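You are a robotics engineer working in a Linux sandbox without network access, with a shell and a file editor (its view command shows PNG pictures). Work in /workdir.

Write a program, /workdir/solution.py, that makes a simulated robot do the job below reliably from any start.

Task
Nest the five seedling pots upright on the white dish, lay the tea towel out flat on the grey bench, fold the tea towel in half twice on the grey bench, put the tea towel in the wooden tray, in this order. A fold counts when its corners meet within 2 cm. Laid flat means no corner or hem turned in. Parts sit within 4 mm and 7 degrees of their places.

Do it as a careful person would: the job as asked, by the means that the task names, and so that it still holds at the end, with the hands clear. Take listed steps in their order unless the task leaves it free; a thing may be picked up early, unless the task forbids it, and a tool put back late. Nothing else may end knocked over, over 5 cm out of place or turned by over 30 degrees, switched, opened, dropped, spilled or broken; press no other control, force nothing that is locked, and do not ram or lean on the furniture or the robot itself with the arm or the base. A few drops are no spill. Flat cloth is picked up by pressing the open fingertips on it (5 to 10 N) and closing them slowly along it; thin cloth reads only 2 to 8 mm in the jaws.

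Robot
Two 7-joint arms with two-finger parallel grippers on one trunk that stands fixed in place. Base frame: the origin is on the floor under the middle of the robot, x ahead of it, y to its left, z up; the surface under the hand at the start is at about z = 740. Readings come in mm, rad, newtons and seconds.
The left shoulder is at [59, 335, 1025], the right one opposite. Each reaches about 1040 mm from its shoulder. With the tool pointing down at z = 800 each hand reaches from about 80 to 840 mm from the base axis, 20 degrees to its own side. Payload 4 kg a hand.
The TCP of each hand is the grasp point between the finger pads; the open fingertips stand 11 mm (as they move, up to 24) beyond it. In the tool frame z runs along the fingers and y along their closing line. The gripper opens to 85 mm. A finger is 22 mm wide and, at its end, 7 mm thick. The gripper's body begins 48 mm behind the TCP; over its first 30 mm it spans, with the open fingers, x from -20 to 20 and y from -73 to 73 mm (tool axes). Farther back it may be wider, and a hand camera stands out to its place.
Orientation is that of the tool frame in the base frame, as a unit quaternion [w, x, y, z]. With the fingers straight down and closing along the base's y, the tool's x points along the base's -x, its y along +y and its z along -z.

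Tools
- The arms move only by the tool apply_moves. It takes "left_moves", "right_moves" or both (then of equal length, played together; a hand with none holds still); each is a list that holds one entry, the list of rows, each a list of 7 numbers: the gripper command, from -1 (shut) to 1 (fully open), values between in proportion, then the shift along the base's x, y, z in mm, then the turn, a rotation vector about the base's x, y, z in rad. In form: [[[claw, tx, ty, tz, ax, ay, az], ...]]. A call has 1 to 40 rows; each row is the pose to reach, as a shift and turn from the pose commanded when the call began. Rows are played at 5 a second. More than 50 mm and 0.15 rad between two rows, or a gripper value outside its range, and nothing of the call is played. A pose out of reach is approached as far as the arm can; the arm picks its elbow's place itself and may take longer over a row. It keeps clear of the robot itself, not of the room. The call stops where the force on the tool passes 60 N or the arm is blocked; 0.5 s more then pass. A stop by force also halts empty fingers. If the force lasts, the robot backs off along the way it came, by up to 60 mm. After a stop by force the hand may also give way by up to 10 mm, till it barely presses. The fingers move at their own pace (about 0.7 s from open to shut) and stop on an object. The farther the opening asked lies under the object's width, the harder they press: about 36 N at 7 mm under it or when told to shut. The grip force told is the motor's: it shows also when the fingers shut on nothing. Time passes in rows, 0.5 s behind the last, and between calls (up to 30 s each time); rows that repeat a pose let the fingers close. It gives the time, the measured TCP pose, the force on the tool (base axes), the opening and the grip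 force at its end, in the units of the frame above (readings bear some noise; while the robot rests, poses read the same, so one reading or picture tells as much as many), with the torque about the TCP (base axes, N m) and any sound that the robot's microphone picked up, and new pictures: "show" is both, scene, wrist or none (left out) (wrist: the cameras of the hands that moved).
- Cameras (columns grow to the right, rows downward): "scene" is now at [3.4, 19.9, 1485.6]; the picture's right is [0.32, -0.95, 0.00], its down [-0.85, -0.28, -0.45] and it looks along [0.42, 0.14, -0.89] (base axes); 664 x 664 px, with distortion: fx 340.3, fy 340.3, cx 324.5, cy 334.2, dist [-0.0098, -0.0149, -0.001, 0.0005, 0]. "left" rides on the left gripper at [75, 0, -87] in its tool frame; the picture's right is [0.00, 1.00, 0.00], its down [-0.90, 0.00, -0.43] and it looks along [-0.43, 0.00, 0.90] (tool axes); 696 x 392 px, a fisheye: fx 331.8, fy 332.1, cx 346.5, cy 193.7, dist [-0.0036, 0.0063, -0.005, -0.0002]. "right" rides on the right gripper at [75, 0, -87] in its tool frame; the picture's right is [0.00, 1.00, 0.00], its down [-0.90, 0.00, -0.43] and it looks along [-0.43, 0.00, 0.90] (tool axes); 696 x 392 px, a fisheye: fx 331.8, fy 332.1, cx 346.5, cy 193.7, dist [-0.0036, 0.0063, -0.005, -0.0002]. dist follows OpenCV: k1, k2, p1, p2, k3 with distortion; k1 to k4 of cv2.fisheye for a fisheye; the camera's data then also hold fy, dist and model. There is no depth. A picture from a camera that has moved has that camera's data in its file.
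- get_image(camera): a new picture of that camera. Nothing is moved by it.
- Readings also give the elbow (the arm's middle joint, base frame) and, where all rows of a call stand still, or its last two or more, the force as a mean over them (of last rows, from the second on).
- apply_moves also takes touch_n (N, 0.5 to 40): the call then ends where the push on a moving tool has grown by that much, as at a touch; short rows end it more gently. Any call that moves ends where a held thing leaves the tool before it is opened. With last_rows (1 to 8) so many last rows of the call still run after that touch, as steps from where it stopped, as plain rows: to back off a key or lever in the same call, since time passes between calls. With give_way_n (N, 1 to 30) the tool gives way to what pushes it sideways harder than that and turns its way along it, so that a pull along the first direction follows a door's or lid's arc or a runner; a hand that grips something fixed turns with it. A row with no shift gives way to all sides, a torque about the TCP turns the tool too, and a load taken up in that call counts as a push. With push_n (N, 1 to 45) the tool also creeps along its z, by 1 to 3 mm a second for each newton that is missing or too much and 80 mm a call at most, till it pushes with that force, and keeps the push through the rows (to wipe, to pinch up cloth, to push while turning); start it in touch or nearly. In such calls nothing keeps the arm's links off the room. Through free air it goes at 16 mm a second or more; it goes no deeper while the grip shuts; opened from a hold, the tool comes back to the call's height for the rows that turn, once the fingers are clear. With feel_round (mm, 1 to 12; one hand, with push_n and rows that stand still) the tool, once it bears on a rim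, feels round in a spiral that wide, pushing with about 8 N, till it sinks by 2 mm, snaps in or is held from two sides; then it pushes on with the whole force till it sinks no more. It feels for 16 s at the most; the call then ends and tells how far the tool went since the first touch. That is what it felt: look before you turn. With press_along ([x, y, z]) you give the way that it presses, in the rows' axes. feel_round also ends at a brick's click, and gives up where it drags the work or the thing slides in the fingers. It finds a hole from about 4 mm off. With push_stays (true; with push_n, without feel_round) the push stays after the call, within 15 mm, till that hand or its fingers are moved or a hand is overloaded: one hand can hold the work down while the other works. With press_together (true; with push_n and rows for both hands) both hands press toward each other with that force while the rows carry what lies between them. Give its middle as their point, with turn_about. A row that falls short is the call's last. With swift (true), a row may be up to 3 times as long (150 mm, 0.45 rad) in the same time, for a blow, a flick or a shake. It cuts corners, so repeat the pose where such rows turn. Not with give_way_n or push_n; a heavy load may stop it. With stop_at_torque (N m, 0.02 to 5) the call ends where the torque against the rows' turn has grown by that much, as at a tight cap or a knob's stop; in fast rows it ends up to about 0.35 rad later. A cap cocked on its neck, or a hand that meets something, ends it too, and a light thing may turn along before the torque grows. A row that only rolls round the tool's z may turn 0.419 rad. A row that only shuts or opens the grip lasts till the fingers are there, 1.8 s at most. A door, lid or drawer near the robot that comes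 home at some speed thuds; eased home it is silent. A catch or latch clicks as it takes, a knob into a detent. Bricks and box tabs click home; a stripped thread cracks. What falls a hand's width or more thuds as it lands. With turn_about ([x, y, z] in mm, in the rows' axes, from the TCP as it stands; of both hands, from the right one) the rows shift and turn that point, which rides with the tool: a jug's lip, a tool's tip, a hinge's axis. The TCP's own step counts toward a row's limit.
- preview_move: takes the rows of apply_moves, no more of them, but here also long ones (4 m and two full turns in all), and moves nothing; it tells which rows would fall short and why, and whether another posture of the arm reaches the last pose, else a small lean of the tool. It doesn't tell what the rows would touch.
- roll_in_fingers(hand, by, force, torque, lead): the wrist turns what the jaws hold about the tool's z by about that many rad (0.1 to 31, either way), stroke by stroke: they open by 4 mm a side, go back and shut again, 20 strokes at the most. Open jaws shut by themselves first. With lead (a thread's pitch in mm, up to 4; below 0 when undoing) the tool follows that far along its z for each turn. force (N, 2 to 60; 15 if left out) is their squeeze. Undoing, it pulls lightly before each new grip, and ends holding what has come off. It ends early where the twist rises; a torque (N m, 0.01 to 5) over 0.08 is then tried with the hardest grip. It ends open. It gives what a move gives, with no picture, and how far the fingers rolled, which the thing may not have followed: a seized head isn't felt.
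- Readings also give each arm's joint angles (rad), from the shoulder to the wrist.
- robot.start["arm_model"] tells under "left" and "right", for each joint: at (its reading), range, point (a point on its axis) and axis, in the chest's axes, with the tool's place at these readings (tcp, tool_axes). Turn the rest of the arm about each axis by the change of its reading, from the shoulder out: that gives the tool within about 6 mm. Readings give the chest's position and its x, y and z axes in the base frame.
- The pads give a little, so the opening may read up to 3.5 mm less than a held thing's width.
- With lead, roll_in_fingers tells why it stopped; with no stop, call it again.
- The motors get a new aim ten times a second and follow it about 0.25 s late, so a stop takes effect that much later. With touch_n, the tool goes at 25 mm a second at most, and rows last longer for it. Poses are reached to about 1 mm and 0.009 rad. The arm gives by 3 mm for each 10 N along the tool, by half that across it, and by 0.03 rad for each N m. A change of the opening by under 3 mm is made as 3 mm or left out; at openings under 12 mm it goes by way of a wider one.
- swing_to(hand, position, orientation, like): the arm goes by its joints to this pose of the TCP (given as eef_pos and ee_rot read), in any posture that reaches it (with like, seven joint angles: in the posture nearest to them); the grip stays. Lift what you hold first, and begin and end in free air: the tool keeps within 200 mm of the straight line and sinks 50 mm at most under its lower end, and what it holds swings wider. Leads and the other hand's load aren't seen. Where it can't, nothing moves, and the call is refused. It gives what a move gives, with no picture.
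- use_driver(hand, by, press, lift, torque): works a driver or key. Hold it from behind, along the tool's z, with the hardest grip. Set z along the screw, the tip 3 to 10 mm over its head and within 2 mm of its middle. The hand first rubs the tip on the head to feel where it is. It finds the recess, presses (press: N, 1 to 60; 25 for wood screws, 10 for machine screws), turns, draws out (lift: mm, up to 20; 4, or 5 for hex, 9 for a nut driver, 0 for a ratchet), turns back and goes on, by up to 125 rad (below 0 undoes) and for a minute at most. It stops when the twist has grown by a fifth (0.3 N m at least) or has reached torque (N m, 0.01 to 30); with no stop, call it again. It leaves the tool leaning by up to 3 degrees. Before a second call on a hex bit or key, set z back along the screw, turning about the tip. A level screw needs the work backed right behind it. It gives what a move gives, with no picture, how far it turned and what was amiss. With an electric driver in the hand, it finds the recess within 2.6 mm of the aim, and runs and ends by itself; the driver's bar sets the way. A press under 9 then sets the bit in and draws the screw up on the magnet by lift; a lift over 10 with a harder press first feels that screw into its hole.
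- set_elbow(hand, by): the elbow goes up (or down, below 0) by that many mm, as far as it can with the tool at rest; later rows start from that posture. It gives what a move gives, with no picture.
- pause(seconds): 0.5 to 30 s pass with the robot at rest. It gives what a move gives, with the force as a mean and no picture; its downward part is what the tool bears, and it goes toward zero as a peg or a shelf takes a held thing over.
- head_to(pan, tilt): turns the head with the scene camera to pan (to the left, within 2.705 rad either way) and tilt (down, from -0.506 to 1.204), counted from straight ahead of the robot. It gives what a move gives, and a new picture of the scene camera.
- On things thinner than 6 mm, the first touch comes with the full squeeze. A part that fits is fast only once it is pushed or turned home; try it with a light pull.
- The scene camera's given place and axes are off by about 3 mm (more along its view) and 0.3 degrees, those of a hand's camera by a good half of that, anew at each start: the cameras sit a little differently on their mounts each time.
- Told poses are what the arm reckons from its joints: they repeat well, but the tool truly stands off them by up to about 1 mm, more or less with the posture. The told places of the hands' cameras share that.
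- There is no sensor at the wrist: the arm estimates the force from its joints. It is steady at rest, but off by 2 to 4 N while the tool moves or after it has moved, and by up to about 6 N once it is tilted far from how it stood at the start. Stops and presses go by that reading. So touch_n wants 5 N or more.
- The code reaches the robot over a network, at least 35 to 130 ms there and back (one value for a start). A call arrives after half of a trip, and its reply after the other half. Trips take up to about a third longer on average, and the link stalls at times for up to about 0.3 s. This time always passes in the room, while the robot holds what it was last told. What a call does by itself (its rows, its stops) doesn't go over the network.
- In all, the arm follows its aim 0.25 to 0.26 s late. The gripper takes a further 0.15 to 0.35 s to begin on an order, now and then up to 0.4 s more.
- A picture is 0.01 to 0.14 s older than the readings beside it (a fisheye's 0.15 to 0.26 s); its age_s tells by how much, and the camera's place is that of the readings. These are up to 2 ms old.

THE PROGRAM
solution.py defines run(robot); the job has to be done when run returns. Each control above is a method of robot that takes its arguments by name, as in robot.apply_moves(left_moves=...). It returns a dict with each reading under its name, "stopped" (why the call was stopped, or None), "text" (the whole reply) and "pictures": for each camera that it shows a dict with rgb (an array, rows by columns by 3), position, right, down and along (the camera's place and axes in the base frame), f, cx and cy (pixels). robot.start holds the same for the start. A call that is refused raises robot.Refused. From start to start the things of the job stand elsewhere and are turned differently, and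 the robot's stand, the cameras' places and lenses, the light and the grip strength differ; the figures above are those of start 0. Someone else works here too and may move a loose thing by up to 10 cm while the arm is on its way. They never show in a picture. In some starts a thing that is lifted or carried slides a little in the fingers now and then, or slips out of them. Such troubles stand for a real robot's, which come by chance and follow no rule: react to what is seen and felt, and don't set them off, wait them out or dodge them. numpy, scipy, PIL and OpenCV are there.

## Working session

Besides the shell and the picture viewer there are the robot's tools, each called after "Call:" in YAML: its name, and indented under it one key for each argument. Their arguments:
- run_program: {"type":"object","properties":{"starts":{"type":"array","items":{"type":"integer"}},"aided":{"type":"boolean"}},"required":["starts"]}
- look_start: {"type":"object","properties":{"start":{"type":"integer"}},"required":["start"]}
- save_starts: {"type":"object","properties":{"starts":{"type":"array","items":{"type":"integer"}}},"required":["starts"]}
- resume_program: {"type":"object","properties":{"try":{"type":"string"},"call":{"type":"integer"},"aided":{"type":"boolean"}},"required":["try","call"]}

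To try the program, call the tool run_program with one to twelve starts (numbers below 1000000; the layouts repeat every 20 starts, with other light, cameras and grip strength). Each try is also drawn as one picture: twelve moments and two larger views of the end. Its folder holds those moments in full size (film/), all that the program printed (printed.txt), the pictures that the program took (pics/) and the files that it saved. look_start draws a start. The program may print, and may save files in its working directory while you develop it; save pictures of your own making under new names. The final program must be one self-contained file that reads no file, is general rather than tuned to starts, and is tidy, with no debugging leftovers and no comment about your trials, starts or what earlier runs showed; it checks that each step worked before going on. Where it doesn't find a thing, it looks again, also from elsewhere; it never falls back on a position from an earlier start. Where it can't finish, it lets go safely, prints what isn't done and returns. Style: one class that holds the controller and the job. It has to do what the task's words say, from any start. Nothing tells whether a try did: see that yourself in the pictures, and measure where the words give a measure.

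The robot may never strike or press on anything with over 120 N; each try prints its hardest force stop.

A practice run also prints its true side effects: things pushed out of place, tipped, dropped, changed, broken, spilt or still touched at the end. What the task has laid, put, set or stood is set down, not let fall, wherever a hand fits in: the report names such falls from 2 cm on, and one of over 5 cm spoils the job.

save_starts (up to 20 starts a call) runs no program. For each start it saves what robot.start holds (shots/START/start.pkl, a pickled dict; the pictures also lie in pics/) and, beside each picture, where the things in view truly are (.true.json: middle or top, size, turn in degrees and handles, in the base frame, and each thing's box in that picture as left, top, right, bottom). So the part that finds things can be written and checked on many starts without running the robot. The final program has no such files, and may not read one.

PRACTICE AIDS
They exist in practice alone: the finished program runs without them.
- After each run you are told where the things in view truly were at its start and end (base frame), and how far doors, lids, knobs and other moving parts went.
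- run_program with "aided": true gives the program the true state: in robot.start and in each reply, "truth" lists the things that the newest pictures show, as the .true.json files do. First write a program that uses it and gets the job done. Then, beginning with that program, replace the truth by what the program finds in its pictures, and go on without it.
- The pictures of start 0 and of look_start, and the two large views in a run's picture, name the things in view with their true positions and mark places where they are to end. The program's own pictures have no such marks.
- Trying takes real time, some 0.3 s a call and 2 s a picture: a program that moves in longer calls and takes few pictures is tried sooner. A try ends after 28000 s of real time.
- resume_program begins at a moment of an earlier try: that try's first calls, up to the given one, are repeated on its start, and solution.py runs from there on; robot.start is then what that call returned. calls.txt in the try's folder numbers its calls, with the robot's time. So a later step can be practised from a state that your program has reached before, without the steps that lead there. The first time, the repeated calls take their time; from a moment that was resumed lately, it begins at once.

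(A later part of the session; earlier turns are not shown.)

```bash
cd /workdir; cat dev/wrap.py; cat dev/short.py; cat dev/folds.py; cat dev/ortho.py; ls runs/016_start3 | head -50
```

```text
# ---------------------------------------------------------------- development harness
import inspect, json, pickle, time, traceback

LAYOUTS = @LAYOUTS@
T0 = time.time()
LOG = open("log.txt", "w")


def rnd(v):
    if isinstance(v, (tuple, list)):
        return "(" + ", ".join(rnd(x) for x in v) + ")"
    if isinstance(v, np.ndarray):
        return rnd(v.tolist()) if v.ndim else rnd(v.item())
    if isinstance(v, complex):
        return f"{v.real:.1f}{v.imag:+.1f}j" if abs(v) > 1.01 or v == 0 else f"<{np.degrees(np.angle(v)):.1f}"
    if isinstance(v, (float, np.floating)):
        return f"{v:.2f}" if abs(v) < 10 else f"{v:.1f}"
    return str(v)[:60]


def log(*a):
    print(*a, file=LOG, flush=True)


def traced(f):
    def g(*a, **k):
        out = f(*a, **k)
        log("     ", f.__name__, "->", rnd(out))
        return out
    return g


for _n in @TRACED@:
    if _n in globals():
        globals()[_n] = traced(globals()[_n])


def where():
    skip = ("where", "play", "move", "go", "travel", "carry", "carry_pairs", "look", "g", "<dictcomp>", "<listcomp>", "<genexpr>", "overview", "pinch", "<lambda>")
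    f = inspect.currentframe()
    while f.f_code.co_name in skip:
        f = f.f_back
    return f"{f.f_code.co_name}_{f.f_lineno}"


class Counter:
    def __init__(self, robot):
        self.robot, self.start, self.Refused, self.n = robot, robot.start, robot.Refused, 0

    def __getattr__(self, name):
        def call(**k):
            self.n += 1
            return getattr(self.robot, name)(**k)
        return call


def staged(name):
    def g(self, *a):
        state = {k: v for k, v in vars(self).items() if k not in ("robot", "now", "truth")}
        state["key"] = (*self.now["left_eef_pos"], *self.now["right_eef_pos"])
        log(f"== {name}{rnd(a)} after call {self.robot.n}")
        pickle.dump((name, a, state, self.robot.n), open(f"stage_{self.robot.n}_{name}.stage", "wb"))
        return getattr(Job, name)(self, *a)
    return g


class Dev(Job):
    def __init__(self, robot):
        super().__init__(Counter(robot))
        self.layout = LAYOUTS.get(tuple(robot.start["left_eef_pos"][:2]), -1)
        self.shots, self.calls, self.truth = 0, 0, []

    def play(self, rows, options):
        ok = super().play(rows, options)
        s = self.now
        log(f"{s['time_s']:.0f}s/{time.time()-T0:.0f} {where()}", *[
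            f"| {h[0]} {rnd(self.place(h))} z{self.height(h):.1f} F{s[h+'_contact_force']} gap {s[h+'_finger_gap']} gf {s[h+'_finger_force']:.0f}"
            + (f" MISS {self.miss({h: rows[-1][h]}):.0f}" if self.miss({h: rows[-1][h]}) > 8 and not options else "")
            for h in rows[0]], ("STOP " + s["stopped"][:90]) if s["stopped"] else "")
        return ok

    def look(self, camera):
        r = self.robot.get_image(camera=camera)
        pic = r["pictures"][camera]
        self.shots += 1
        self.truth = r.get("truth") or []
        name = f"s{self.shots:03d}_{where()}_{camera}"
        keep = {k: v for k, v in self.now.items() if k not in ("pictures", "text", "arm_model", "truth")}
        pickle.dump({"pic": pic, "truth": self.truth, "state": keep}, open(name + ".pkl", "wb"))
        t = [t for t in self.truth if t["name"] == "tea towel"]
        if t:
            self.own = np.array(t[0]["own_corners"])
        log("   ", name, *([np.array(t[0]["own_corners"]).astype(int).tolist(), "open", t[0].get("lies_open")] if t and "pot" not in name else []))
        return with_layers(pic)

@EXTRA@

for _n in @STAGES@:
    if hasattr(Job, _n) and _n not in vars(Dev):
        setattr(Dev, _n, staged(_n))
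RESUME = @RESUME@


def run(robot):
    job = Dev(robot)
    try:
        key = min(RESUME, key=lambda k: abs(np.array(k) - [*robot.start["left_eef_pos"], *robot.start["right_eef_pos"]]).sum()) if RESUME and robot.start["time_s"] > 0 else None
        if key:
            name, args, state, job.robot.n = pickle.loads(RESUME[key])
            vars(job).update(state)
            log("resumed at", name, job.robot.n, "time", robot.start["time_s"])
            job.resumed(name, args)
        else:
            job.work()
    except Exception:
        log(traceback.format_exc())
        print(traceback.format_exc()[-300:])
        job.look("scene")
import sys,re
on=False
for l in open(sys.argv[1]):
    if re.search(sys.argv[2],l): on=True
    if len(sys.argv)>3 and re.search(sys.argv[3],l): break
    if on and not re.search(r'find_tip_\d+ \||lowest_tip -> None|s\d+_find_tip|^  File|^    [a-z~^]+[ .~(]',l): print(re.sub(r' F\[[^\]]*\]','',l.rstrip())[:190] if 'bear' not in l else l.rstrip()[:190])
import sys,re,glob
for run in sys.argv[1:]:
    on=False; print('---',run[5:])
    for l in open(run+'/log.txt'):
        if l.startswith('== fold_once'): on=True
        if l.startswith('== let_go'):
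            if on: print(l.strip()[:120])
            on=False
        if not on: continue
        m=re.search(r's(\d+)_(\w+?)_\d+_(\w+) (\[\[.*\]\])',l)
        if m: print('  ',m[1],m[2][:10],m[3][0],m[4].replace(', ',',').replace('],[',' '))
        elif 'find_stripes' in l: print('     ',l.strip()[15:])
        elif re.search(r' (fold_once|pinch_line)_\d+ \|.*\|',l) and re.search(r'gap [0-9]\.',l) and 'z7[45]' and re.search(r'z7[345]',l): print('     ',re.sub(r' F\[[^\]]*\]','',l.strip())[9:140])
"""ortho.py out cols x0 x1 y0 y1 px files... : top view (x up, y left) with true corners"""
import sys,pickle,os; sys.path.insert(0,'dev')
import numpy as np, cv2
from main import *
out,cols=sys.argv[1],int(sys.argv[2]); x0,x1,y0,y1,px=map(float,sys.argv[3:8])
ims=[]
for f in sys.argv[8:]:
    d=pickle.load(open(f,'rb')); pic=dict(d['pic']); pic['c']=pic['rgb'].astype(np.float32)
    cells=grid(x0,x1,y0,y1,px)[::-1,::-1]
    im=np.nan_to_num(sample(pic,'c',level(742)(cells))).astype(np.uint8)[:,:,::-1].copy()
    for t in d['truth']:
        if t['name']=='tea towel':
            for k,c in enumerate(t['own_corners']):
                p=(int((y1-c[1])/px),int((x1-c[0])/px)); cv2.circle(im,p,3,(0,0,255),-1); cv2.putText(im,f"{k}:{c[2]:.0f}",(p[0]+4,p[1]-4),0,0.4,(0,0,200),1)
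    cv2.putText(im,'/'.join(f.split('/')[-2:])[4:-4],(4,14),0,0.42,(0,160,0),1); ims.append(im)
while len(ims)%cols: ims.append(ims[0]*0)
cv2.imwrite(out,np.vstack([np.hstack(ims[i:i+cols]) for i in range(0,len(ims),cols)]))
calls.txt
film
film.png
log.txt
pics
printed.txt
s001_locate_dish_474_scene.pkl
s002_locate_dish_477_left.pkl
s003_locate_dish_487_left.pkl
s004_locate_dish_487_left.pkl
s005_nest_pots_526_left.pkl
s006_take_pot_545_left.pkl
s007_set_pot_595_left.pkl
s008_take_pot_545_left.pkl
s009_set_pot_595_left.pkl
s010_take_pot_545_left.pkl
s011_set_pot_595_left.pkl
s012_take_pot_545_left.pkl
s013_set_pot_595_left.pkl
s014_take_pot_545_left.pkl
s015_set_pot_595_left.pkl
s016_nest_pots_522_left.pkl
s017_locate_tray_446_scene.pkl
s018_grab_heap_650_scene.pkl
s019_find_tip_668_right.pkl
s020_find_tip_673_right.pkl
s021_find_tip_673_right.pkl
s022_find_tip_673_right.pkl
s023_find_tip_673_right.pkl
s024_find_tip_673_right.pkl
s025_find_tip_673_right.pkl
s026_find_tip_673_right.pkl
s027_find_tip_673_right.pkl
s028_find_tip_673_right.pkl
s029_find_tip_673_right.pkl
s030_find_tip_673_right.pkl
s031_find_tip_673_right.pkl
s032_find_tip_668_left.pkl
s033_find_tip_673_left.pkl
s034_find_tip_673_left.pkl
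s035_find_tip_673_left.pkl
s036_find_tip_673_left.pkl
s037_find_tip_673_left.pkl
s038_find_tip_673_left.pkl
s039_find_tip_673_left.pkl
s040_find_tip_668_left.pkl
s041_find_tip_673_left.pkl
s042_find_tip_673_left.pkl
s043_find_tip_673_left.pkl
s044_find_tip_673_left.pkl
```

```bash
cd /workdir; for s in 0 2 10 11 14; do echo "--- $s"; grep -E "EXP2|EXP4|RES4" runs/016_start$s/log.txt | cut -c1-330; done
```

```text
--- 0
EXP2 0 (1, 75, 6, 8) gaps 4.1 3.5 width top, bottom (343.0, 328.0) gather (64.9, 29.6) moved (19.0, 37.0, -28.0, -11.0)
EXP2 1 (1, 60, 6, 6) gaps 8.7 3.5 width top, bottom (326.0, 345.1) gather (46.0, 43.9) moved (23.0, 24.0, -22.0, -21.0)
EXP2 2 (0, 60, 9, 6) gaps 9.3 10.4 width top, bottom (322.0, 343.1) gather (37.8, 38.6) moved (18.0, 18.0, -20.0, -21.0)
EXP4 0 ('edge', 80, 7, 0.04, 1) crease 405.0+263.0j 404.5+276.3j gaps 14.8 11.6 moved (-6.00, -7.00, -5.00, -6.00)
RES4 0 ('edge', 80, 7, 0.04, 1) before (-5.8-31.0j, 2.2-5.0j, 5.2+28.0j, -1.8+8.0j) after (4.5-20.2j, 14.5+12.8j, -24.5-10.2j, 5.5+17.8j)
EXP4 1 ('top', 80, 6, 0, 0) crease 407.4+225.0j 406.9+235.2j gaps 8.7 6.7 moved (28.0, 32.0, -1.00, 32.0)
RES4 1 ('top', 80, 6, 0, 0) before (4.5-20.2j, 14.5+12.8j, -24.5-10.2j, 5.5+17.8j) after (-1.8-11.5j, 8.2+23.5j, -15.8-40.5j, 9.2+28.5j)
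EXP4 2 ('edge', 80, 12, 0.02, 1) crease 413.9+203.8j 414.9+228.8j gaps 7.5 4.3 moved (-2.00, -3.00, -3.00, -2.00)
RES4 2 ('edge', 80, 12, 0.02, 1) before (-1.8-11.5j, 8.2+23.5j, -15.8-40.5j, 9.2+28.5j) after (-0.5-11.8j, -2.5+24.2j, 5.5-41.8j, -2.5+29.2j)
--- 2
EXP2 0 (0, 75, 6, 8) gaps 12.1 3.6 width top, bottom (346.0, 344.0) gather (59.0, 55.0) moved (27.0, 28.0, -31.0, -28.0)
EXP2 1 (1, 75, 11, 8) gaps 4.1 4.1 width top, bottom (336.0, 339.1) gather (59.9, 54.9) moved (26.0, 26.0, -34.0, -29.0)
EXP2 2 (1, 75, 6, 1) gaps 4.8 4.4 width top, bottom (331.2, 339.1) gather (57.8, 54.9) moved (26.0, 26.0, -32.0, -29.0)
EXP4 0 ('edge', 60, 7, 0.05, 1) crease 409.2+288.0j 409.2+289.5j gaps 12.8 13.3 moved (-8.00, -7.00, -7.00, -9.00)
RES4 0 ('edge', 60, 7, 0.05, 1) before (-8.0-38.2j, 1.0-23.2j, 9.0+33.8j, -2.0+27.8j) after (-2.0+3.0j, 1.0-30.0j, 6.0+16.0j, -5.0+11.0j)
EXP4 1 ('edge', 80, 7, 0.04, 0) crease 409.1+266.0j 408.9+263.6j gaps 11.6 8.3 moved (18.0, 30.0, 33.0, 32.0)
RES4 1 ('edge', 80, 7, 0.04, 0) before (-2.0+3.0j, 1.0-30.0j, 6.0+16.0j, -5.0+11.0j) after (-1.5-7.5j, 3.5-22.5j, 2.5+14.5j, -4.5+15.5j)
EXP4 2 ('edge', 48, 7, 0.07, 1) crease 409.7+247.3j 409.4+244.5j gaps 8.0 13.6 moved (-3.00, -3.00, -4.00, -4.00)
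RES4 2 ('edge', 48, 7, 0.07, 1) before (-1.5-7.5j, 3.5-22.5j, 2.5+14.5j, -4.5+15.5j) after (12.2-26.5j, 11.2-11.5j, -10.8+20.5j, -12.8+17.5j)
--- 10
EXP2 0 (1, 75, 6, 8) gaps 10.5 8.1 width top, bottom (346.0, 342.0) gather (77.9, 53.9) moved (-28.0, -30.0, 48.0, 26.0)
EXP2 1 (1, 75, 11, 8) gaps 4.3 3.7 width top, bottom (313.4, 334.0) gather (62.8, 60.9) moved (-28.0, -31.0, 32.0, 33.0)
EXP2 2 (1, 75, 6, 8) gaps 4.0 3.1 width top, bottom (308.3, 331.0) gather (55.6, 54.0) moved (-24.0, -28.0, 28.0, 30.0)
EXP4 0 ('edge', 80, 7, 0.04, 1) crease 398.9+244.4j 397.0+258.8j gaps 9.3 7.1 moved (-3.00, -6.00, -3.00, -4.00)
RES4 0 ('edge', 80, 7, 0.04, 1) before (-22.5-17.8j, -0.5+51.2j, 20.5-6.8j, 2.5-26.8j) after (-16.0-30.0j, -9.0+69.0j, 21.0-9.0j, 4.0-30.0j)
EXP4 1 ('edge', 80, 7, 0.04, 0) crease 400.8+225.3j 400.1+230.0j gaps 12.1 5.9 moved (31.0, 30.0, 31.0, 30.0)
RES4 1 ('edge', 80, 7, 0.04, 0) before (-16.0-30.0j, -9.0+69.0j, 21.0-9.0j, 4.0-30.0j) after (-17.5-26.2j, -3.5+63.8j, 18.5-9.2j, 2.5-28.2j)
EXP4 2 ('edge', 80, 7, 0.04, 1) crease 405.9+197.8j 404.5+216.2j gaps 9.9 5.9 moved (-5.00, -10.0, -9.00, -8.00)
RES4 2 ('edge', 80, 7, 0.04, 1) before (-17.5-26.2j, -3.5+63.8j, 18.5-9.2j, 2.5-28.2j) after (-12.2-21.8j, -11.2+48.2j, 17.8-2.8j, 5.8-23.8j)
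--- 11
EXP2 0 (0, 75, 6, 8) gaps 4.9 4.5 width top, bottom (345.0, 341.0) gather (88.9, 84.8) moved (-52.0, -52.0, 37.0, 33.0)
EXP2 1 (0, 60, 9, 6) gaps 11.9 4.5 width top, bottom (302.1, 301.2) gather (9.13, 7.16) moved (12.0, 10.0, 19.0, 19.0)
EXP2 2 (0, 75, 6, 8) gaps 3.8 10.1 width top, bottom (323.0, 324.0) gather (49.0, 40.8) moved (-13.0, -23.0, 26.0, 28.0)
EXP4 0 ('edge', 60, 7, 0.05, 1) crease 408.5+277.5j 408.5+280.2j gaps 6.6 7.3 moved (-3.00, -4.00, -4.00, -4.00)
RES4 0 ('edge', 60, 7, 0.05, 1) before (-10.8-18.2j, 4.2+38.8j, 6.2-12.2j, 0.2-8.2j) after (-6.8-22.8j, -1.8+32.2j, 6.2-6.8j, 2.2-2.8j)
EXP4 1 ('edge', 80, 12, 0.02, 1) crease 409.7+268.2j 409.7+268.8j gaps 16.1 8.0 moved (3.00, 3.00, 2.00, 2.00)
RES4 1 ('edge', 80, 12, 0.02, 1) before (-6.8-22.8j, -1.8+32.2j, 6.2-6.8j, 2.2-2.8j) after (-8.2-21.8j, -2.2+31.2j, 6.8-6.8j, 3.8-2.8j)
EXP4 2 ('edge', 60, 7, 0.05, 1) crease 407.7+242.1j 407.2+252.0j gaps 13.3 7.3 moved (-6.00, -5.00, -6.00, -6.00)
RES4 2 ('edge', 60, 7, 0.05, 1) before (-8.2-21.8j, -2.2+31.2j, 6.8-6.8j, 3.8-2.8j) after (-16.8-16.0j, 11.2+30.0j, 4.2-9.0j, 1.2-5.0j)
--- 14
EXP2 0 (0, 60, 9, 6) gaps 11.9 2.3 width top, bottom (344.0, 345.0) gather (49.9, 45.9) moved (23.0, 23.0, -27.0, -23.0)
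EXP2 1 (0, 75, 6, 8) gaps 12.5 4.1 width top, bottom (335.0, 341.0) gather (55.0, 55.0) moved (28.0, 28.0, -27.0, -27.0)
EXP2 2 (0, 60, 9, 6) gaps 11.9 9.9 width top, bottom (307.0, 314.0) gather (19.0, 20.0) moved (-1.00, -2.00, -21.0, -21.0)
EXP4 0 ('edge', 80, 12, 0.02, 1) crease 407.6+237.0j 407.7+249.1j gaps 4.1 7.5 moved (-10.0, -2.00, 1.00, 4.00)
RES4 0 ('edge', 80, 12, 0.02, 1) before (9.5-27.2j, 74.5-52.2j, 83.5+14.8j, -167.5+64.8j) after (-5.5-33.2j, 93.5-42.2j, 103.5+28.8j, -191.5+46.8j)
EXP4 1 ('edge', 60, 7, 0.05, 1) crease 406.9+206.6j 406.6+220.4j gaps 7.5 4.1 moved (-3.00, -3.00, -4.00, 0.00)
RES4 1 ('edge', 60, 7, 0.05, 1) before (-5.5-33.2j, 93.5-42.2j, 103.5+28.8j, -191.5+46.8j) after (-8.2-34.0j, 108.8-20.0j, 108.8+72.0j, -209.2-18.0j)
EXP4 2 ('edge', 80, 12, 0.02, 1) crease 408.1+195.1j 407.5+208.6j gaps 14.5 7.2 moved (8.00, -9.00, -13.0, -18.0)
RES4 2 ('edge', 80, 12, 0.02, 1) before (-8.2-34.0j, 108.8-20.0j, 108.8+72.0j, -209.2-18.0j) after (-106.2+59.0j, 138.8-85.0j, 172.8-2.0j, -205.2+28.0j)
```

```bash
cd /workdir; for s in 3 4 8 9 12 13 15; do echo "--- $s"; grep -E "^==|find_corner|open" runs/016_start$s/log.txt | grep -v -E "find_tip|nest|take_lowest" | sed -e 's/after call//' -e 's/, /,/g' | cut -c1-150 | sed -n 1,48p; done | cut -c1-140 | head -150
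```

```text
--- 3
    s001_locate_dish_474_scene [[466,305,741],[388,156,743],[527,67,741],[435,152,816]] open 0.2
    s002_locate_dish_477_left [[466,305,741],[388,156,743],[527,67,741],[435,152,816]] open 0.2
    s003_locate_dish_487_left [[466,305,741],[388,156,743],[527,67,741],[435,152,816]] open 0.2
    s004_locate_dish_487_left [[466,305,741],[388,156,743],[527,67,741],[435,152,816]] open 0.2
    s017_locate_tray_446_scene [[466,305,741],[388,156,743],[527,67,741],[435,152,816]] open 0.2
== grab_heap(left)  71
    s018_grab_heap_650_scene [[466,305,741],[388,156,743],[527,67,741],[435,152,816]] open 0.2
== lay_diagonal(565.7)  160
    s050_lay_diagonal_723_scene [[620,302,934],[542,-84,1176],[525,122,916],[518,503,1122]] open 0.19
== pinch_peak()  166
    s051_view_peaks_734_left [[461,309,741],[262,-65,855],[451,123,741],[187,430,741]] open 0.47
      find_corner -> (451.4+123.9j,<128.8,True,True)
== spread()  171
    s052_spread_775_scene [[641,54,842],[679,45,1309],[740,353,1288],[724,386,848]] open 0.12
== smooth()  180
    s053_view_sides_795_left [[467,-9,741],[51,65,741],[187,359,757],[503,333,741]] open 0.75
    s054_view_sides_795_right [[467,-9,741],[51,65,741],[187,359,757],[503,333,741]] open 0.75
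      find_corner -> (504.2+333.6j,<174.2,False,True)
      find_corner -> (466.0-6.6j,<173.5,False,True)
== check_flat()  194
    s055_view_sides_795_left [[693,29,741],[197,43,747],[268,365,752],[694,372,741]] open 0.94
    s056_view_sides_795_right [[693,29,741],[197,43,747],[268,365,752],[694,372,741]] open 0.94
      find_corner -> (696.7+372.3j,<-179.8,False,True)
      find_corner -> (283.2+368.1j,<0.3,False,True)
      find_corner -> (690.7+30.6j,<179.5,False,True)
      find_corner -> (230.8+37.6j,<-2.1,False,True)
== pinch_near_hem()  197
    s057_view_sides_795_left [[693,29,741],[197,43,747],[268,365,752],[694,372,741]] open 0.94
    s058_view_sides_795_right [[693,29,741],[197,43,747],[268,365,752],[694,372,741]] open 0.94
      find_corner -> (286.3+369.1j,<-0.3,False,True)
      find_corner -> (229.9+38.5j,<-5.6,False,True)
== spread()  204
    s059_spread_775_scene [[698,96,906],[745,24,1240],[704,360,1209],[741,426,958]] open 0.1
== smooth()  213
    s060_view_sides_795_left [[483,87,741],[190,27,742],[206,363,741],[408,426,741]] open 0.65
    s061_view_sides_795_right [[483,87,741],[190,27,742],[206,363,741],[408,426,741]] open 0.65
      find_corner -> (407.6+426.9j,<-166.1,False,True)
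      find_corner -> (481.7+88.8j,<-170.1,False,True)
== check_flat()  227
    s062_view_sides_795_left [[693,28,741],[266,30,742],[275,370,741],[693,372,741]] open 0.92
    s063_view_sides_795_right [[693,28,741],[266,30,742],[275,370,741],[693,372,741]] open 0.92
      find_corner -> (696.6+371.9j,<-178.7,False,True)
      find_corner -> (286.2+373.5j,<-1.4,False,True)
      find_corner -> (691.4+28.8j,<179.9,False,True)
      find_corner -> (230.5+34.7j,<-1.9,False,True)
== pinch_near_hem()  230
    s064_view_sides_795_left [[693,28,741],[266,30,742],[275,370,741],[693,372,741]] open 0.92
    s065_view_sides_795_right [[693,28,741],[266,30,742],[275,370,741],[693,372,741]] open 0.92
--- 4
    s001_locate_dish_474_scene [[466,305,741],[388,156,743],[527,67,741],[435,152,816]] open 0.2
    s002_locate_dish_477_left [[466,305,741],[388,156,743],[527,67,741],[435,152,816]] open 0.2
    s003_locate_dish_487_left [[466,305,741],[388,156,743],[527,67,741],[435,152,816]] open 0.2
    s004_locate_dish_487_left [[466,305,741],[388,156,743],[527,67,741],[435,152,816]] open 0.2
    s017_locate_tray_446_scene [[466,305,741],[388,156,743],[527,67,741],[435,152,816]] open 0.2
== grab_heap(left)  71
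    s018_grab_heap_650_scene [[466,305,741],[388,156,743],[527,67,741],[435,152,816]] open 0.2
== lay_diagonal(553.0)  127
    s038_lay_diagonal_723_scene [[544,292,867],[540,-78,1157],[527,109,882],[529,502,1143]] open 0.19
== pinch_peak()  133
    s039_view_peaks_734_left [[475,293,741],[260,-66,836],[462,120,741],[200,502,741]] open 0.54
      find_corner -> (464.4+120.7j,<128.1,True,True)
== spread()  139
    s040_spread_775_scene [[624,64,845],[696,25,1303],[742,344,1286],[717,382,855]] open 0.12
== smooth()  148
    s041_view_sides_795_left [[446,5,747],[101,53,761],[140,293,604],[498,344,741]] open 0.63
    s042_view_sides_795_right [[446,5,747],[101,53,761],[140,293,604],[498,344,741]] open 0.63
      find_corner -> (497.8+343.0j,<178.7,False,True)
      find_corner -> (441.1+4.1j,<153.1,False,True)
== check_flat()  163
    s043_view_sides_795_left [[690,26,741],[198,13,741],[195,347,741],[685,364,741]] open 0.98
    s044_view_sides_795_right [[690,26,741],[198,13,741],[195,347,741],[685,364,741]] open 0.98
      find_corner -> (685.7+363.1j,<-174.7,False,True)
      find_corner -> (226.8+347.3j,<2.5,False,True)
      find_corner -> (685.6+25.8j,<179.8,False,True)
      find_corner -> (227.0+15.9j,<0.8,False,True)
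== pinch_near_hem()  166
    s045_view_sides_795_left [[690,26,741],[198,13,741],[195,347,741],[685,364,741]] open 0.98
    s046_view_sides_795_right [[690,26,741],[198,13,741],[195,347,741],[685,364,741]] open 0.98
      find_corner -> (193.4+346.7j,<2.1,True,True)
      find_corner -> (193.5+13.8j,<1.8,True,True)
== spread()  172
    s047_spread_775_scene [[726,15,859],[743,17,1274],[735,357,1273],[724,360,859]] open 0.09
== smooth()  181
    s048_view_sides_795_left [[524,18,741],[136,46,774],[190,313,591],[517,366,741]] open 0.74
    s049_view_sides_795_right [[524,18,741],[136,46,774],[189,313,590],[517,366,741]] open 0.74
      find_corner -> (517.0+365.8j,<-175.6,False,True)
      find_corner -> (519.7+17.5j,<178.8,False,True)
== check_flat()  196
    s050_view_sides_795_left [[692,15,741],[198,19,741],[194,353,741],[686,363,741]] open 0.99
    s051_view_sides_795_right [[692,15,741],[198,19,741],[194,353,741],[686,363,741]] open 0.99
      find_corner -> (687.4+362.5j,<-176.0,False,True)
      find_corner -> (226.2+354.2j,<1.9,False,True)
      find_corner -> (687.1+15.2j,<178.6,False,True)
      find_corner -> (192.8+18.0j,<-0.3,True,True)
== pinch_near_hem()  199
    s052_view_sides_795_left [[692,15,741],[198,19,741],[194,353,741],[686,363,741]] open 0.99
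    s053_view_sides_795_right [[692,15,741],[198,19,741],[194,353,741],[686,363,741]] open 0.99
--- 8
    s001_locate_dish_474_scene [[466,405,741],[388,256,743],[527,167,741],[435,252,816]] open 0.2
    s002_locate_dish_477_left [[466,405,741],[388,256,743],[527,167,741],[435,252,816]] open 0.2
    s003_locate_dish_487_left [[466,405,741],[388,256,743],[527,167,741],[435,252,816]] open 0.2
    s004_locate_dish_487_left [[466,405,741],[388,256,743],[527,167,741],[435,252,816]] open 0.2
    s017_locate_tray_446_scene [[466,405,741],[388,256,743],[527,167,741],[435,252,816]] open 0.2
== grab_heap(left)  71
    s018_grab_heap_650_scene [[466,405,741],[388,256,743],[527,167,741],[435,252,816]] open 0.2
== lay_diagonal(572.8)  157
    s046_lay_diagonal_723_scene [[554,393,878],[540,-19,1135],[536,152,922],[536,560,1137]] open 0.17
== pinch_peak()  163
    s047_view_peaks_734_left [[459,392,741],[260,-15,814],[414,157,741],[249,561,741]] open 0.45
      find_corner -> (416.6+155.6j,<120.9,True,True)
== spread()  169
    s048_spread_775_scene [[638,293,896],[717,145,1292],[740,466,1287],[673,457,849]] open 0.14
== smooth()  178
    s049_view_sides_795_left [[365,236,741],[87,195,742],[196,468,743],[502,415,741]] open 0.54
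    s050_view_sides_795_right [[365,236,741],[87,195,742],[196,468,743],[502,415,741]] open 0.54
      find_corner -> (504.6+415.7j,<166.0,False,True)
      find_corner -> (427.3+161.7j,<161.6,False,False)
== check_flat()  192
    s051_view_sides_795_left [[593,234,741],[191,200,741],[292,447,743],[698,442,741]] open 0.79
    s052_view_sides_795_right [[593,234,741],[191,200,741],[292,447,743],[698,442,741]] open 0.79
      find_corner -> (698.5+443.0j,<176.2,False,True)
      find_corner -> (289.4+461.6j,<-3.5,False,True)
      find_corner -> (691.3+189.9j,<-174.5,False,False)
      find_corner -> (218.7+164.5j,<-4.6,False,True)
== pinch_near_hem()  195
    s053_view_sides_795_left [[593,234,741],[191,200,741],[292,447,743],[698,442,741]] open 0.79
    s054_view_sides_795_right [[593,234,741],[191,200,741],[292,447,743],[698,442,741]] open 0.79
      find_corner -> (254.2+464.0j,<-3.7,True,False)
      find_corner -> (224.4+160.9j,<-2.8,False,True)
== spread()  202
    s055_spread_775_scene [[771,149,903],[749,167,1228],[715,441,1296],[748,476,914]] open 0.14
== smooth()  211
    s056_view_sides_795_left [[486,145,751],[187,161,761],[119,449,741],[468,487,741]] open 0.69
    s057_view_sides_795_right [[486,145,751],[187,161,761],[119,449,741],[468,487,741]] open 0.69
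      find_corner -> (469.6+488.1j,<-176.1,False,True)
      find_corner -> (485.6+138.5j,<-178.6,False,True)
== check_flat()  224
    s058_view_sides_795_left [[692,143,749],[235,158,741],[199,470,745],[690,486,741]] open 0.98
    s059_view_sides_795_right [[692,143,749],[235,158,741],[199,470,745],[690,486,741]] open 0.98
      find_corner -> (692.1+487.2j,<-178.5,False,True)
      find_corner -> (197.0+472.8j,<1.8,True,True)
      find_corner -> (692.3+138.5j,<-179.1,False,True)
      find_corner -> (230.7+132.8j,<-1.1,False,True)
== pinch_near_hem()  227
    s060_view_sides_795_left [[692,143,749],[235,158,741],[199,470,745],[690,486,741]] open 0.98
    s061_view_sides_795_right [[692,143,749],[235,158,741],[199,470,745],[690,486,741]] open 0.98
--- 9
    s001_locate_dish_474_scene [[466,305,741],[388,156,743],[527,67,741],[435,152,816]] open 0.2
    s002_locate_dish_477_left [[466,305,741],[388,156,743],[527,67,741],[435,152,816]] open 0.2
```

```bash
cd /workdir; cat dev/sheet.py; ls runs/016_start2 | grep -E "fold|stow|corners|lay_in" ; ls runs/016_start14 | grep -E "fold|stow|corners|lay_in"; python dev/folds.py runs/016_start{0,2,10,11,14} | cut -c1-130 | grep -E "^---|^ +[0-9]+ (fold_once|view_fold)" | awk '/^---/{n=0} {n++; if(n<=4)print}'
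```

```text
import sys, glob, cv2, numpy as np, os
# sheet.py out cols scale files...
out, cols, scale = sys.argv[1], int(sys.argv[2]), float(sys.argv[3])
ims = []
for f in sys.argv[4:]:
    if f.endswith('.pkl'):
        import pickle
        im = pickle.load(open(f, 'rb'))['pic']['rgb'][:, :, ::-1].copy()
    else:
        im = cv2.imread(f)
    im = cv2.resize(im, None, fx=scale, fy=scale, interpolation=cv2.INTER_AREA if scale < 1 else cv2.INTER_CUBIC)
    cv2.putText(im, os.path.basename(f)[:-4], (4, 14), 0, 0.5, (0, 0, 255), 1)
    ims.append(im)
rows = []
for i in range(0, len(ims), cols):
    r = ims[i:i + cols]
    h = max(a.shape[0] for a in r)
    rows.append(np.hstack([np.pad(a, ((0, h - a.shape[0]), (0, 0), (0, 0))) for a in r]))
w = max(r.shape[1] for r in rows)
cv2.imwrite(out, np.vstack([np.pad(r, ((0, 0), (0, w - r.shape[1]), (0, 0))) for r in rows]))
s042_fold_once_862_scene.pkl
s043_view_fold_884_left.pkl
s044_corners_1050_left.pkl
s045_corners_1050_left.pkl
s046_corners_1050_left.pkl
s047_corners_1050_left.pkl
s048_corners_1050_left.pkl
s049_lay_in_line_892_scene.pkl
s054_view_fold_884_left.pkl
s055_stow_1115_left.pkl
s056_corners_1050_left.pkl
s057_stow_1118_right.pkl
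s058_lay_in_line_892_scene.pkl
s059_stow_1130_left.pkl
s060_corners_1050_left.pkl
s061_view_fold_884_left.pkl
s062_stow_1115_left.pkl
s063_corners_1050_left.pkl
s064_stow_1118_right.pkl
s065_lay_in_line_892_scene.pkl
s066_stow_1130_left.pkl
s067_corners_1050_left.pkl
s068_view_fold_884_left.pkl
s069_stow_1115_left.pkl
s070_corners_1050_left.pkl
s071_stow_1118_right.pkl
s072_lay_in_line_892_scene.pkl
s073_stow_1130_left.pkl
s074_corners_1050_left.pkl
s075_view_fold_884_right.pkl
stage_161_fold_once.stage
s043_fold_once_862_scene.pkl
s044_view_fold_884_left.pkl
s045_corners_1050_left.pkl
s046_corners_1050_left.pkl
s047_corners_1050_left.pkl
s048_corners_1050_left.pkl
s049_corners_1050_left.pkl
s050_lay_in_line_892_scene.pkl
s055_view_fold_884_left.pkl
s056_stow_1115_left.pkl
s057_corners_1050_left.pkl
s058_stow_1118_right.pkl
s059_lay_in_line_892_scene.pkl
s060_stow_1130_left.pkl
s061_corners_1050_left.pkl
s062_view_fold_884_left.pkl
s063_stow_1115_left.pkl
s064_corners_1050_left.pkl
s065_stow_1118_right.pkl
s066_lay_in_line_892_scene.pkl
s067_stow_1130_left.pkl
s068_corners_1050_left.pkl
s069_view_fold_884_left.pkl
s070_stow_1115_left.pkl
s071_corners_1050_left.pkl
s072_stow_1118_right.pkl
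s073_lay_in_line_892_scene.pkl
s074_stow_1130_left.pkl
s075_corners_1050_left.pkl
s076_view_fold_884_right.pkl
stage_160_fold_once.stage
--- 016_start0
   061 fold_once s [[611,35,775 635,46,777 640,372,778 615,346,780]]
   062 view_fold l [[524,29,744 529,36,749 531,379,741 526,357,743]]
   074 view_fold l [[523,73,742 531,99,748 534,132,741 527,112,741]]
--- 016_start2
   042 fold_once s [[600,31,776 634,40,778 643,381,777 601,369,777]]
   043 view_fold l [[519,25,741 529,38,745 532,384,745 522,369,742]]
   054 view_fold l [[515,76,741 524,91,742 532,148,741 521,142,741]]
--- 016_start10
   066 fold_once s [[603,350,777 630,353,776 605,13,777 604,13,773]]
   067 view_fold l [[525,351,741 530,355,743 529,9,742 524,9,741]]
   078 view_fold l [[494,73,741 516,142,741 537,84,741 519,64,741]]
--- 016_start11
   085 fold_once s [[618,390,773 641,382,777 633,50,780 598,58,780]]
   086 view_fold l [[522,394,741 529,392,747 529,47,750 523,53,741]]
   097 view_fold l [[513,105,741 528,162,741 530,111,750 524,115,741]]
--- 016_start14
   043 fold_once s [[609,0,775 640,15,778 639,350,775 617,344,775]]
   044 view_fold l [[526,1,741 530,12,744 529,356,745 525,346,741]]
   055 view_fold l [[456,72,741 521,47,742 530,114,741 279,164,741]]
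```

```bash
cd /workdir; python dev/folds.py runs/014_start* | cut -c1-140 | head -130
```

```text
--- 014_start0
       fold_once_803 | l 443.8+356.3j z743.2 gap 2.3 gf 36 | r 439.9+63.9j z741.5 gap 3.2 gf 4
   069 fold_once r [[221,384,741 676,371,741 665,26,741 213,42,743]]
   070 fold_once s [[581,381,779 608,372,777 590,36,774 583,42,773]]
       fold_once_808 | l 275.0+355.4j z749.7 gap 2.3 gf 36 | r 274.4+62.5j z750.2 gap 2.9 gf 3
   071 view_fold l [[501,380,741 506,379,742 504,33,743 501,38,741]]
       (466.5+43.3j, <179.9, 0.93)
       pinch_line_823 | l 487.2+211.2j z743.1 gap 11.9 gf 36 | r 294.1+215.3j z742.9 gap 7.5 gf 10
   072 pinch_line r [[504,358,741 508,353,742 507,57,743 504,61,741]]
   073 fold_again s [[379,120,742 502,38,791 504,-8,774 393,52,741]]
   074 view_fold l [[400,131,741 499,104,742 504,66,741 368,53,741]]
       (464.8+89.7j, <179.7, 0.87)
   075 locate_tra s [[400,131,741 499,104,742 504,66,741 368,53,741]]
       pinch_line_823 | l 484.3+256.3j z743.0 gap 0.0 gf 23 | r 296.4+259.2j z746.4 gap 4.3 gf 36
   076 pinch_line r [[401,141,741 501,136,741 504,99,741 350,56,741]]
== let_go <run_path>.Trouble: stopped in row 3 (left hand): the held thing left the tool; the commanded pose is now the 
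--- 014_start10
--- 014_start11
      fold_once_803 | l 443.1+368.8j z743.8 gap 3.5 gf 8 | r 442.0+72.2j z741.5 gap 2.8 gf 8
   044 fold_once r [[218,43,747 669,53,746 666,398,741 211,386,741]]
   045 fold_once s [[566,46,777 609,61,776 566,396,781 565,387,778]]
       fold_once_808 | l 275.5+369.2j z750.9 gap 2.8 gf 5 | r 274.5+70.0j z750.1 gap 2.8 gf 8
   046 view_fold l [[497,47,748 504,57,750 495,402,741 495,390,741]]
       (465.5+62.1j, <-178.4, 0.95)
       pinch_line_823 | l 480.8+231.2j z744.9 gap 4.5 gf 34 | r 289.3+229.3j z742.8 gap 3.5 gf 34
   047 pinch_line r [[490,76,747 499,93,747 516,346,742 505,362,741]]
   048 fold_again s [[492,17,774 499,10,792 527,31,807 513,29,797]]
   049 view_fold l [[491,89,745 499,104,749 527,135,741 514,127,743]]
       (458.0+102.9j, <179.6, 0.88)
   050 locate_tra s [[491,89,745 499,104,749 527,135,741 514,127,743]]
       pinch_line_823 | l 478.2+222.3j z745.7 gap 14.0 gf 33 | r 290.5+230.5j z744.4 gap 8.0 gf 24
   051 pinch_line r [[494,116,744 499,134,753 527,152,741 515,145,743]]
   052 stow s [[499,-316,847 495,-340,875 485,-293,769 457,-280,770]]
   053 view_fold r [[538,-228,754 549,-219,757 486,-282,747 457,-271,750]]
       (497.2-232.3j, <154.7, 0.57)
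--- 014_start12
--- 014_start13
       fold_once_803 | l 452.0+374.3j z744.1 gap 4.8 gf 3 | r 442.9+86.4j z741.9 gap 2.7 gf 10
   074 fold_once r [[229,419,748 675,395,741 668,50,741 217,78,741]]
   075 fold_once s [[558,380,775 611,399,779 588,62,775 588,68,774]]
       fold_once_808 | l 274.6+373.5j z749.6 gap 2.3 gf 31 | r 275.6+84.9j z751.0 gap 2.7 gf 10
   076 view_fold l [[498,407,741 503,401,744 505,55,742 497,64,741]]
       (470.5+66.1j, <-179.1, 0.94)
       pinch_line_823 | l 488.7+236.5j z743.3 gap 12.8 gf 27 | r 295.9+235.7j z742.8 gap 3.6 gf 31
   077 pinch_line r [[502,384,741 507,372,745 502,82,742 495,88,741]]
   078 fold_again s [[380,129,741 498,52,788 494,30,774 383,36,741]]
   079 view_fold l [[383,145,741 500,127,743 489,87,741 328,50,749]]
       (457.3+116.5j, <175.3, 0.83)
   080 locate_tra s [[383,145,741 500,127,743 489,87,741 328,50,749]]
   081 pinch_line r [[382,151,741 504,151,743 489,111,741 319,70,750]]
   082 stow s [[394,-200,747 549,-229,778 599,-231,832 398,-245,747]]
   083 view_fold r [[393,-177,747 539,-196,753 577,-158,747 388,-245,747]]
       (533.8-164.4j, <-165.7, 0.79)
--- 014_start14
      fold_once_803 | l 443.1+328.6j z743.8 gap 2.9 gf 32 | r 439.1+31.3j z741.8 gap 2.9 gf 8
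   044 fold_once r [[215,4,741 666,11,742 667,358,741 211,342,741]]
   045 fold_once s [[591,1,779 618,13,780 622,348,775 602,339,775]]
       fold_once_808 | l 275.0+328.1j z750.8 gap 2.3 gf 32 | r 275.2+29.0j z750.7 gap 2.9 gf 7
   046 view_fold l [[483,0,747 502,8,747 505,354,741 487,341,741]]
       (464.3+19.7j, <-179.7, 0.96)
       pinch_line_823 | l 482.8+189.0j z743.8 gap 11.9 gf 31 | r 291.6+189.9j z743.3 gap 3.5 gf 13
   047 pinch_line r [[479,21,747 499,31,745 499,329,741 485,316,741]]
   048 fold_again s [[373,-31,744 489,-33,777 490,23,794 278,114,741]]
   049 view_fold l [[372,-29,743 486,44,742 485,72,741 271,125,741]]
       (449.3+63.2j, <176.6, 0.87)
   050 locate_tra s [[372,-29,743 486,44,742 485,72,741 271,125,741]]
       pinch_line_823 | l 477.0+227.1j z743.7 gap 2.3 gf 32 | r 289.4+239.3j z743.9 gap 0.0 gf 26 STOP stopped in row 1 (left hand): the 
   051 pinch_line r [[365,-19,741 490,71,743 483,88,741 276,143,741]]
== let_go <run_path>.Trouble: the towel slipped out
--- 014_start15
       fold_once_803 | l 444.9+357.0j z743.1 gap 4.1 gf 7 | r 445.0+65.6j z741.5 gap 4.1 gf 3
   057 fold_once r [[669,391,741 215,364,741 223,28,741 664,52,751]]
   058 fold_once s [[592,381,776 590,366,777 568,33,777 586,45,785]]
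       fold_once_808 | l 275.0+355.2j z750.2 gap 2.9 gf 4 | r 275.1+63.3j z749.4 gap 2.4 gf 27
   059 view_fold l [[504,386,741 495,370,743 496,32,741 497,47,752]]
       (502.9+51.9j, <-179.8, 0.97)
       pinch_line_823 | l 486.2+220.9j z743.6 gap 4.3 gf 27 | r 297.0+222.7j z743.1 gap 5.5 gf 19
   060 pinch_line r [[507,362,741 498,353,741 499,53,741 501,72,752]]
   061 fold_again s [[498,28,793 491,27,793 489,12,755 496,3,781]]
   062 view_fold l [[496,120,741 483,103,741 485,62,741 493,85,752]]
       (497.3+105.7j, <178.5, 0.87)
   063 locate_tra s [[496,120,741 483,103,741 485,62,741 493,85,752]]
       pinch_line_823 | l 482.7+262.1j z744.9 gap 3.1 gf 10 | r 296.8+272.4j z744.4 gap 4.8 gf 27
   064 pinch_line r [[493,139,741 479,124,741 475,83,741 490,117,752]]
   065 stow s [[600,-261,819 436,-155,747 399,-147,747 583,-275,807]]
   066 view_fold r [[608,-159,747 439,-145,747 400,-138,747 587,-193,757]]
       (588.6-185.0j, <179.0, 0.83)
--- 014_start17
      fold_once_803 | l 447.3+360.9j z743.8 gap 2.5 gf 42 | r 444.4+60.7j z741.4 gap 2.9 gf 5
   044 fold_once r [[217,33,744 669,40,746 673,386,741 218,377,741]]
   045 fold_once s [[575,35,774 606,45,777 614,382,775 589,378,776]]
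       fold_once_808 | l 275.7+360.6j z750.9 gap 2.5 gf 41 | r 274.6+59.3j z750.6 gap 2.9 gf 4
   046 view_fold l [[502,40,741 503,45,748 501,390,743 492,385,741]]
       (465.4+48.7j, <-179.3, 0.96)
       pinch_line_823 | l 483.8+218.5j z743.2 gap 4.3 gf 42 | r 291.6+217.4j z742.3 gap 3.6 gf 41
   047 pinch_line r [[503,79,741 504,83,748 508,353,743 498,351,741]]
   048 fold_again s [[501,34,792 497,24,799 505,62,793 494,49,793]]
== let_go <run_path>.Trouble: a pose is out of reach
--- 014_start19
--- 014_start4
--- 014_start8
--- 014_start9
      fold_once_803 | l 447.0+322.5j z743.2 gap 2.9 gf 35 | r 444.7+26.2j z741.2 gap 3.2 gf 6
   044 fold_once r [[220,-6,741 671,6,741 666,350,750 216,333,741]]
   045 fold_once s [[574,-1,775 605,9,775 589,346,779 581,336,776]]
       fold_once_808 | l 275.0+320.9j z751.6 gap 2.3 gf 35 | r 275.1+24.5j z750.1 gap 2.9 gf 5
   046 view_fold l [[495,-1,741 505,7,741 497,350,749 489,342,741]]
       (466.9+13.0j, <-179.9, 0.96)
       pinch_line_823 | l 487.1+181.3j z742.9 gap 4.1 gf 7 | r 296.2+183.4j z743.5 gap 4.1 gf 34
   047 pinch_line r [[494,17,742 503,26,742 503,326,752 495,323,741]]
   048 fold_again s [[423,21,741 498,-17,776 487,-3,778 376,59,741]]
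   049 view_fold l [[414,12,741 493,40,741 486,65,741 376,89,741]]
       (461.6+55.0j, <-179.9, 0.87)
   050 locate_tra s [[414,12,741 493,40,741 486,65,741 376,89,741]]
       pinch_line_823 | l 479.6+211.2j z743.0 gap 3.2 gf 35 | r 292.1+211.8j z745.6 gap 4.3 gf 35
   051 pinch_line r [[411,29,741 501,85,741 501,120,741 385,117,741]]
   052 stow s [[371,-309,747 494,-377,820 498,-373,857 361,-306,747]]
   053 view_fold r [[377,-280,747 504,-306,747 521,-256,747 373,-267,747]]
       (470.8-285.2j, <166.6, 0.89)
```

```bash
cd /workdir; python dev/sheet.py viz/a.png 3 0.9 runs/016_start2/s04{3,4,5,6,8}_*.pkl runs/016_start2/s054*.pkl runs/016_start14/s04{5,7,9}_*.pkl
```

```text
(no output)
```

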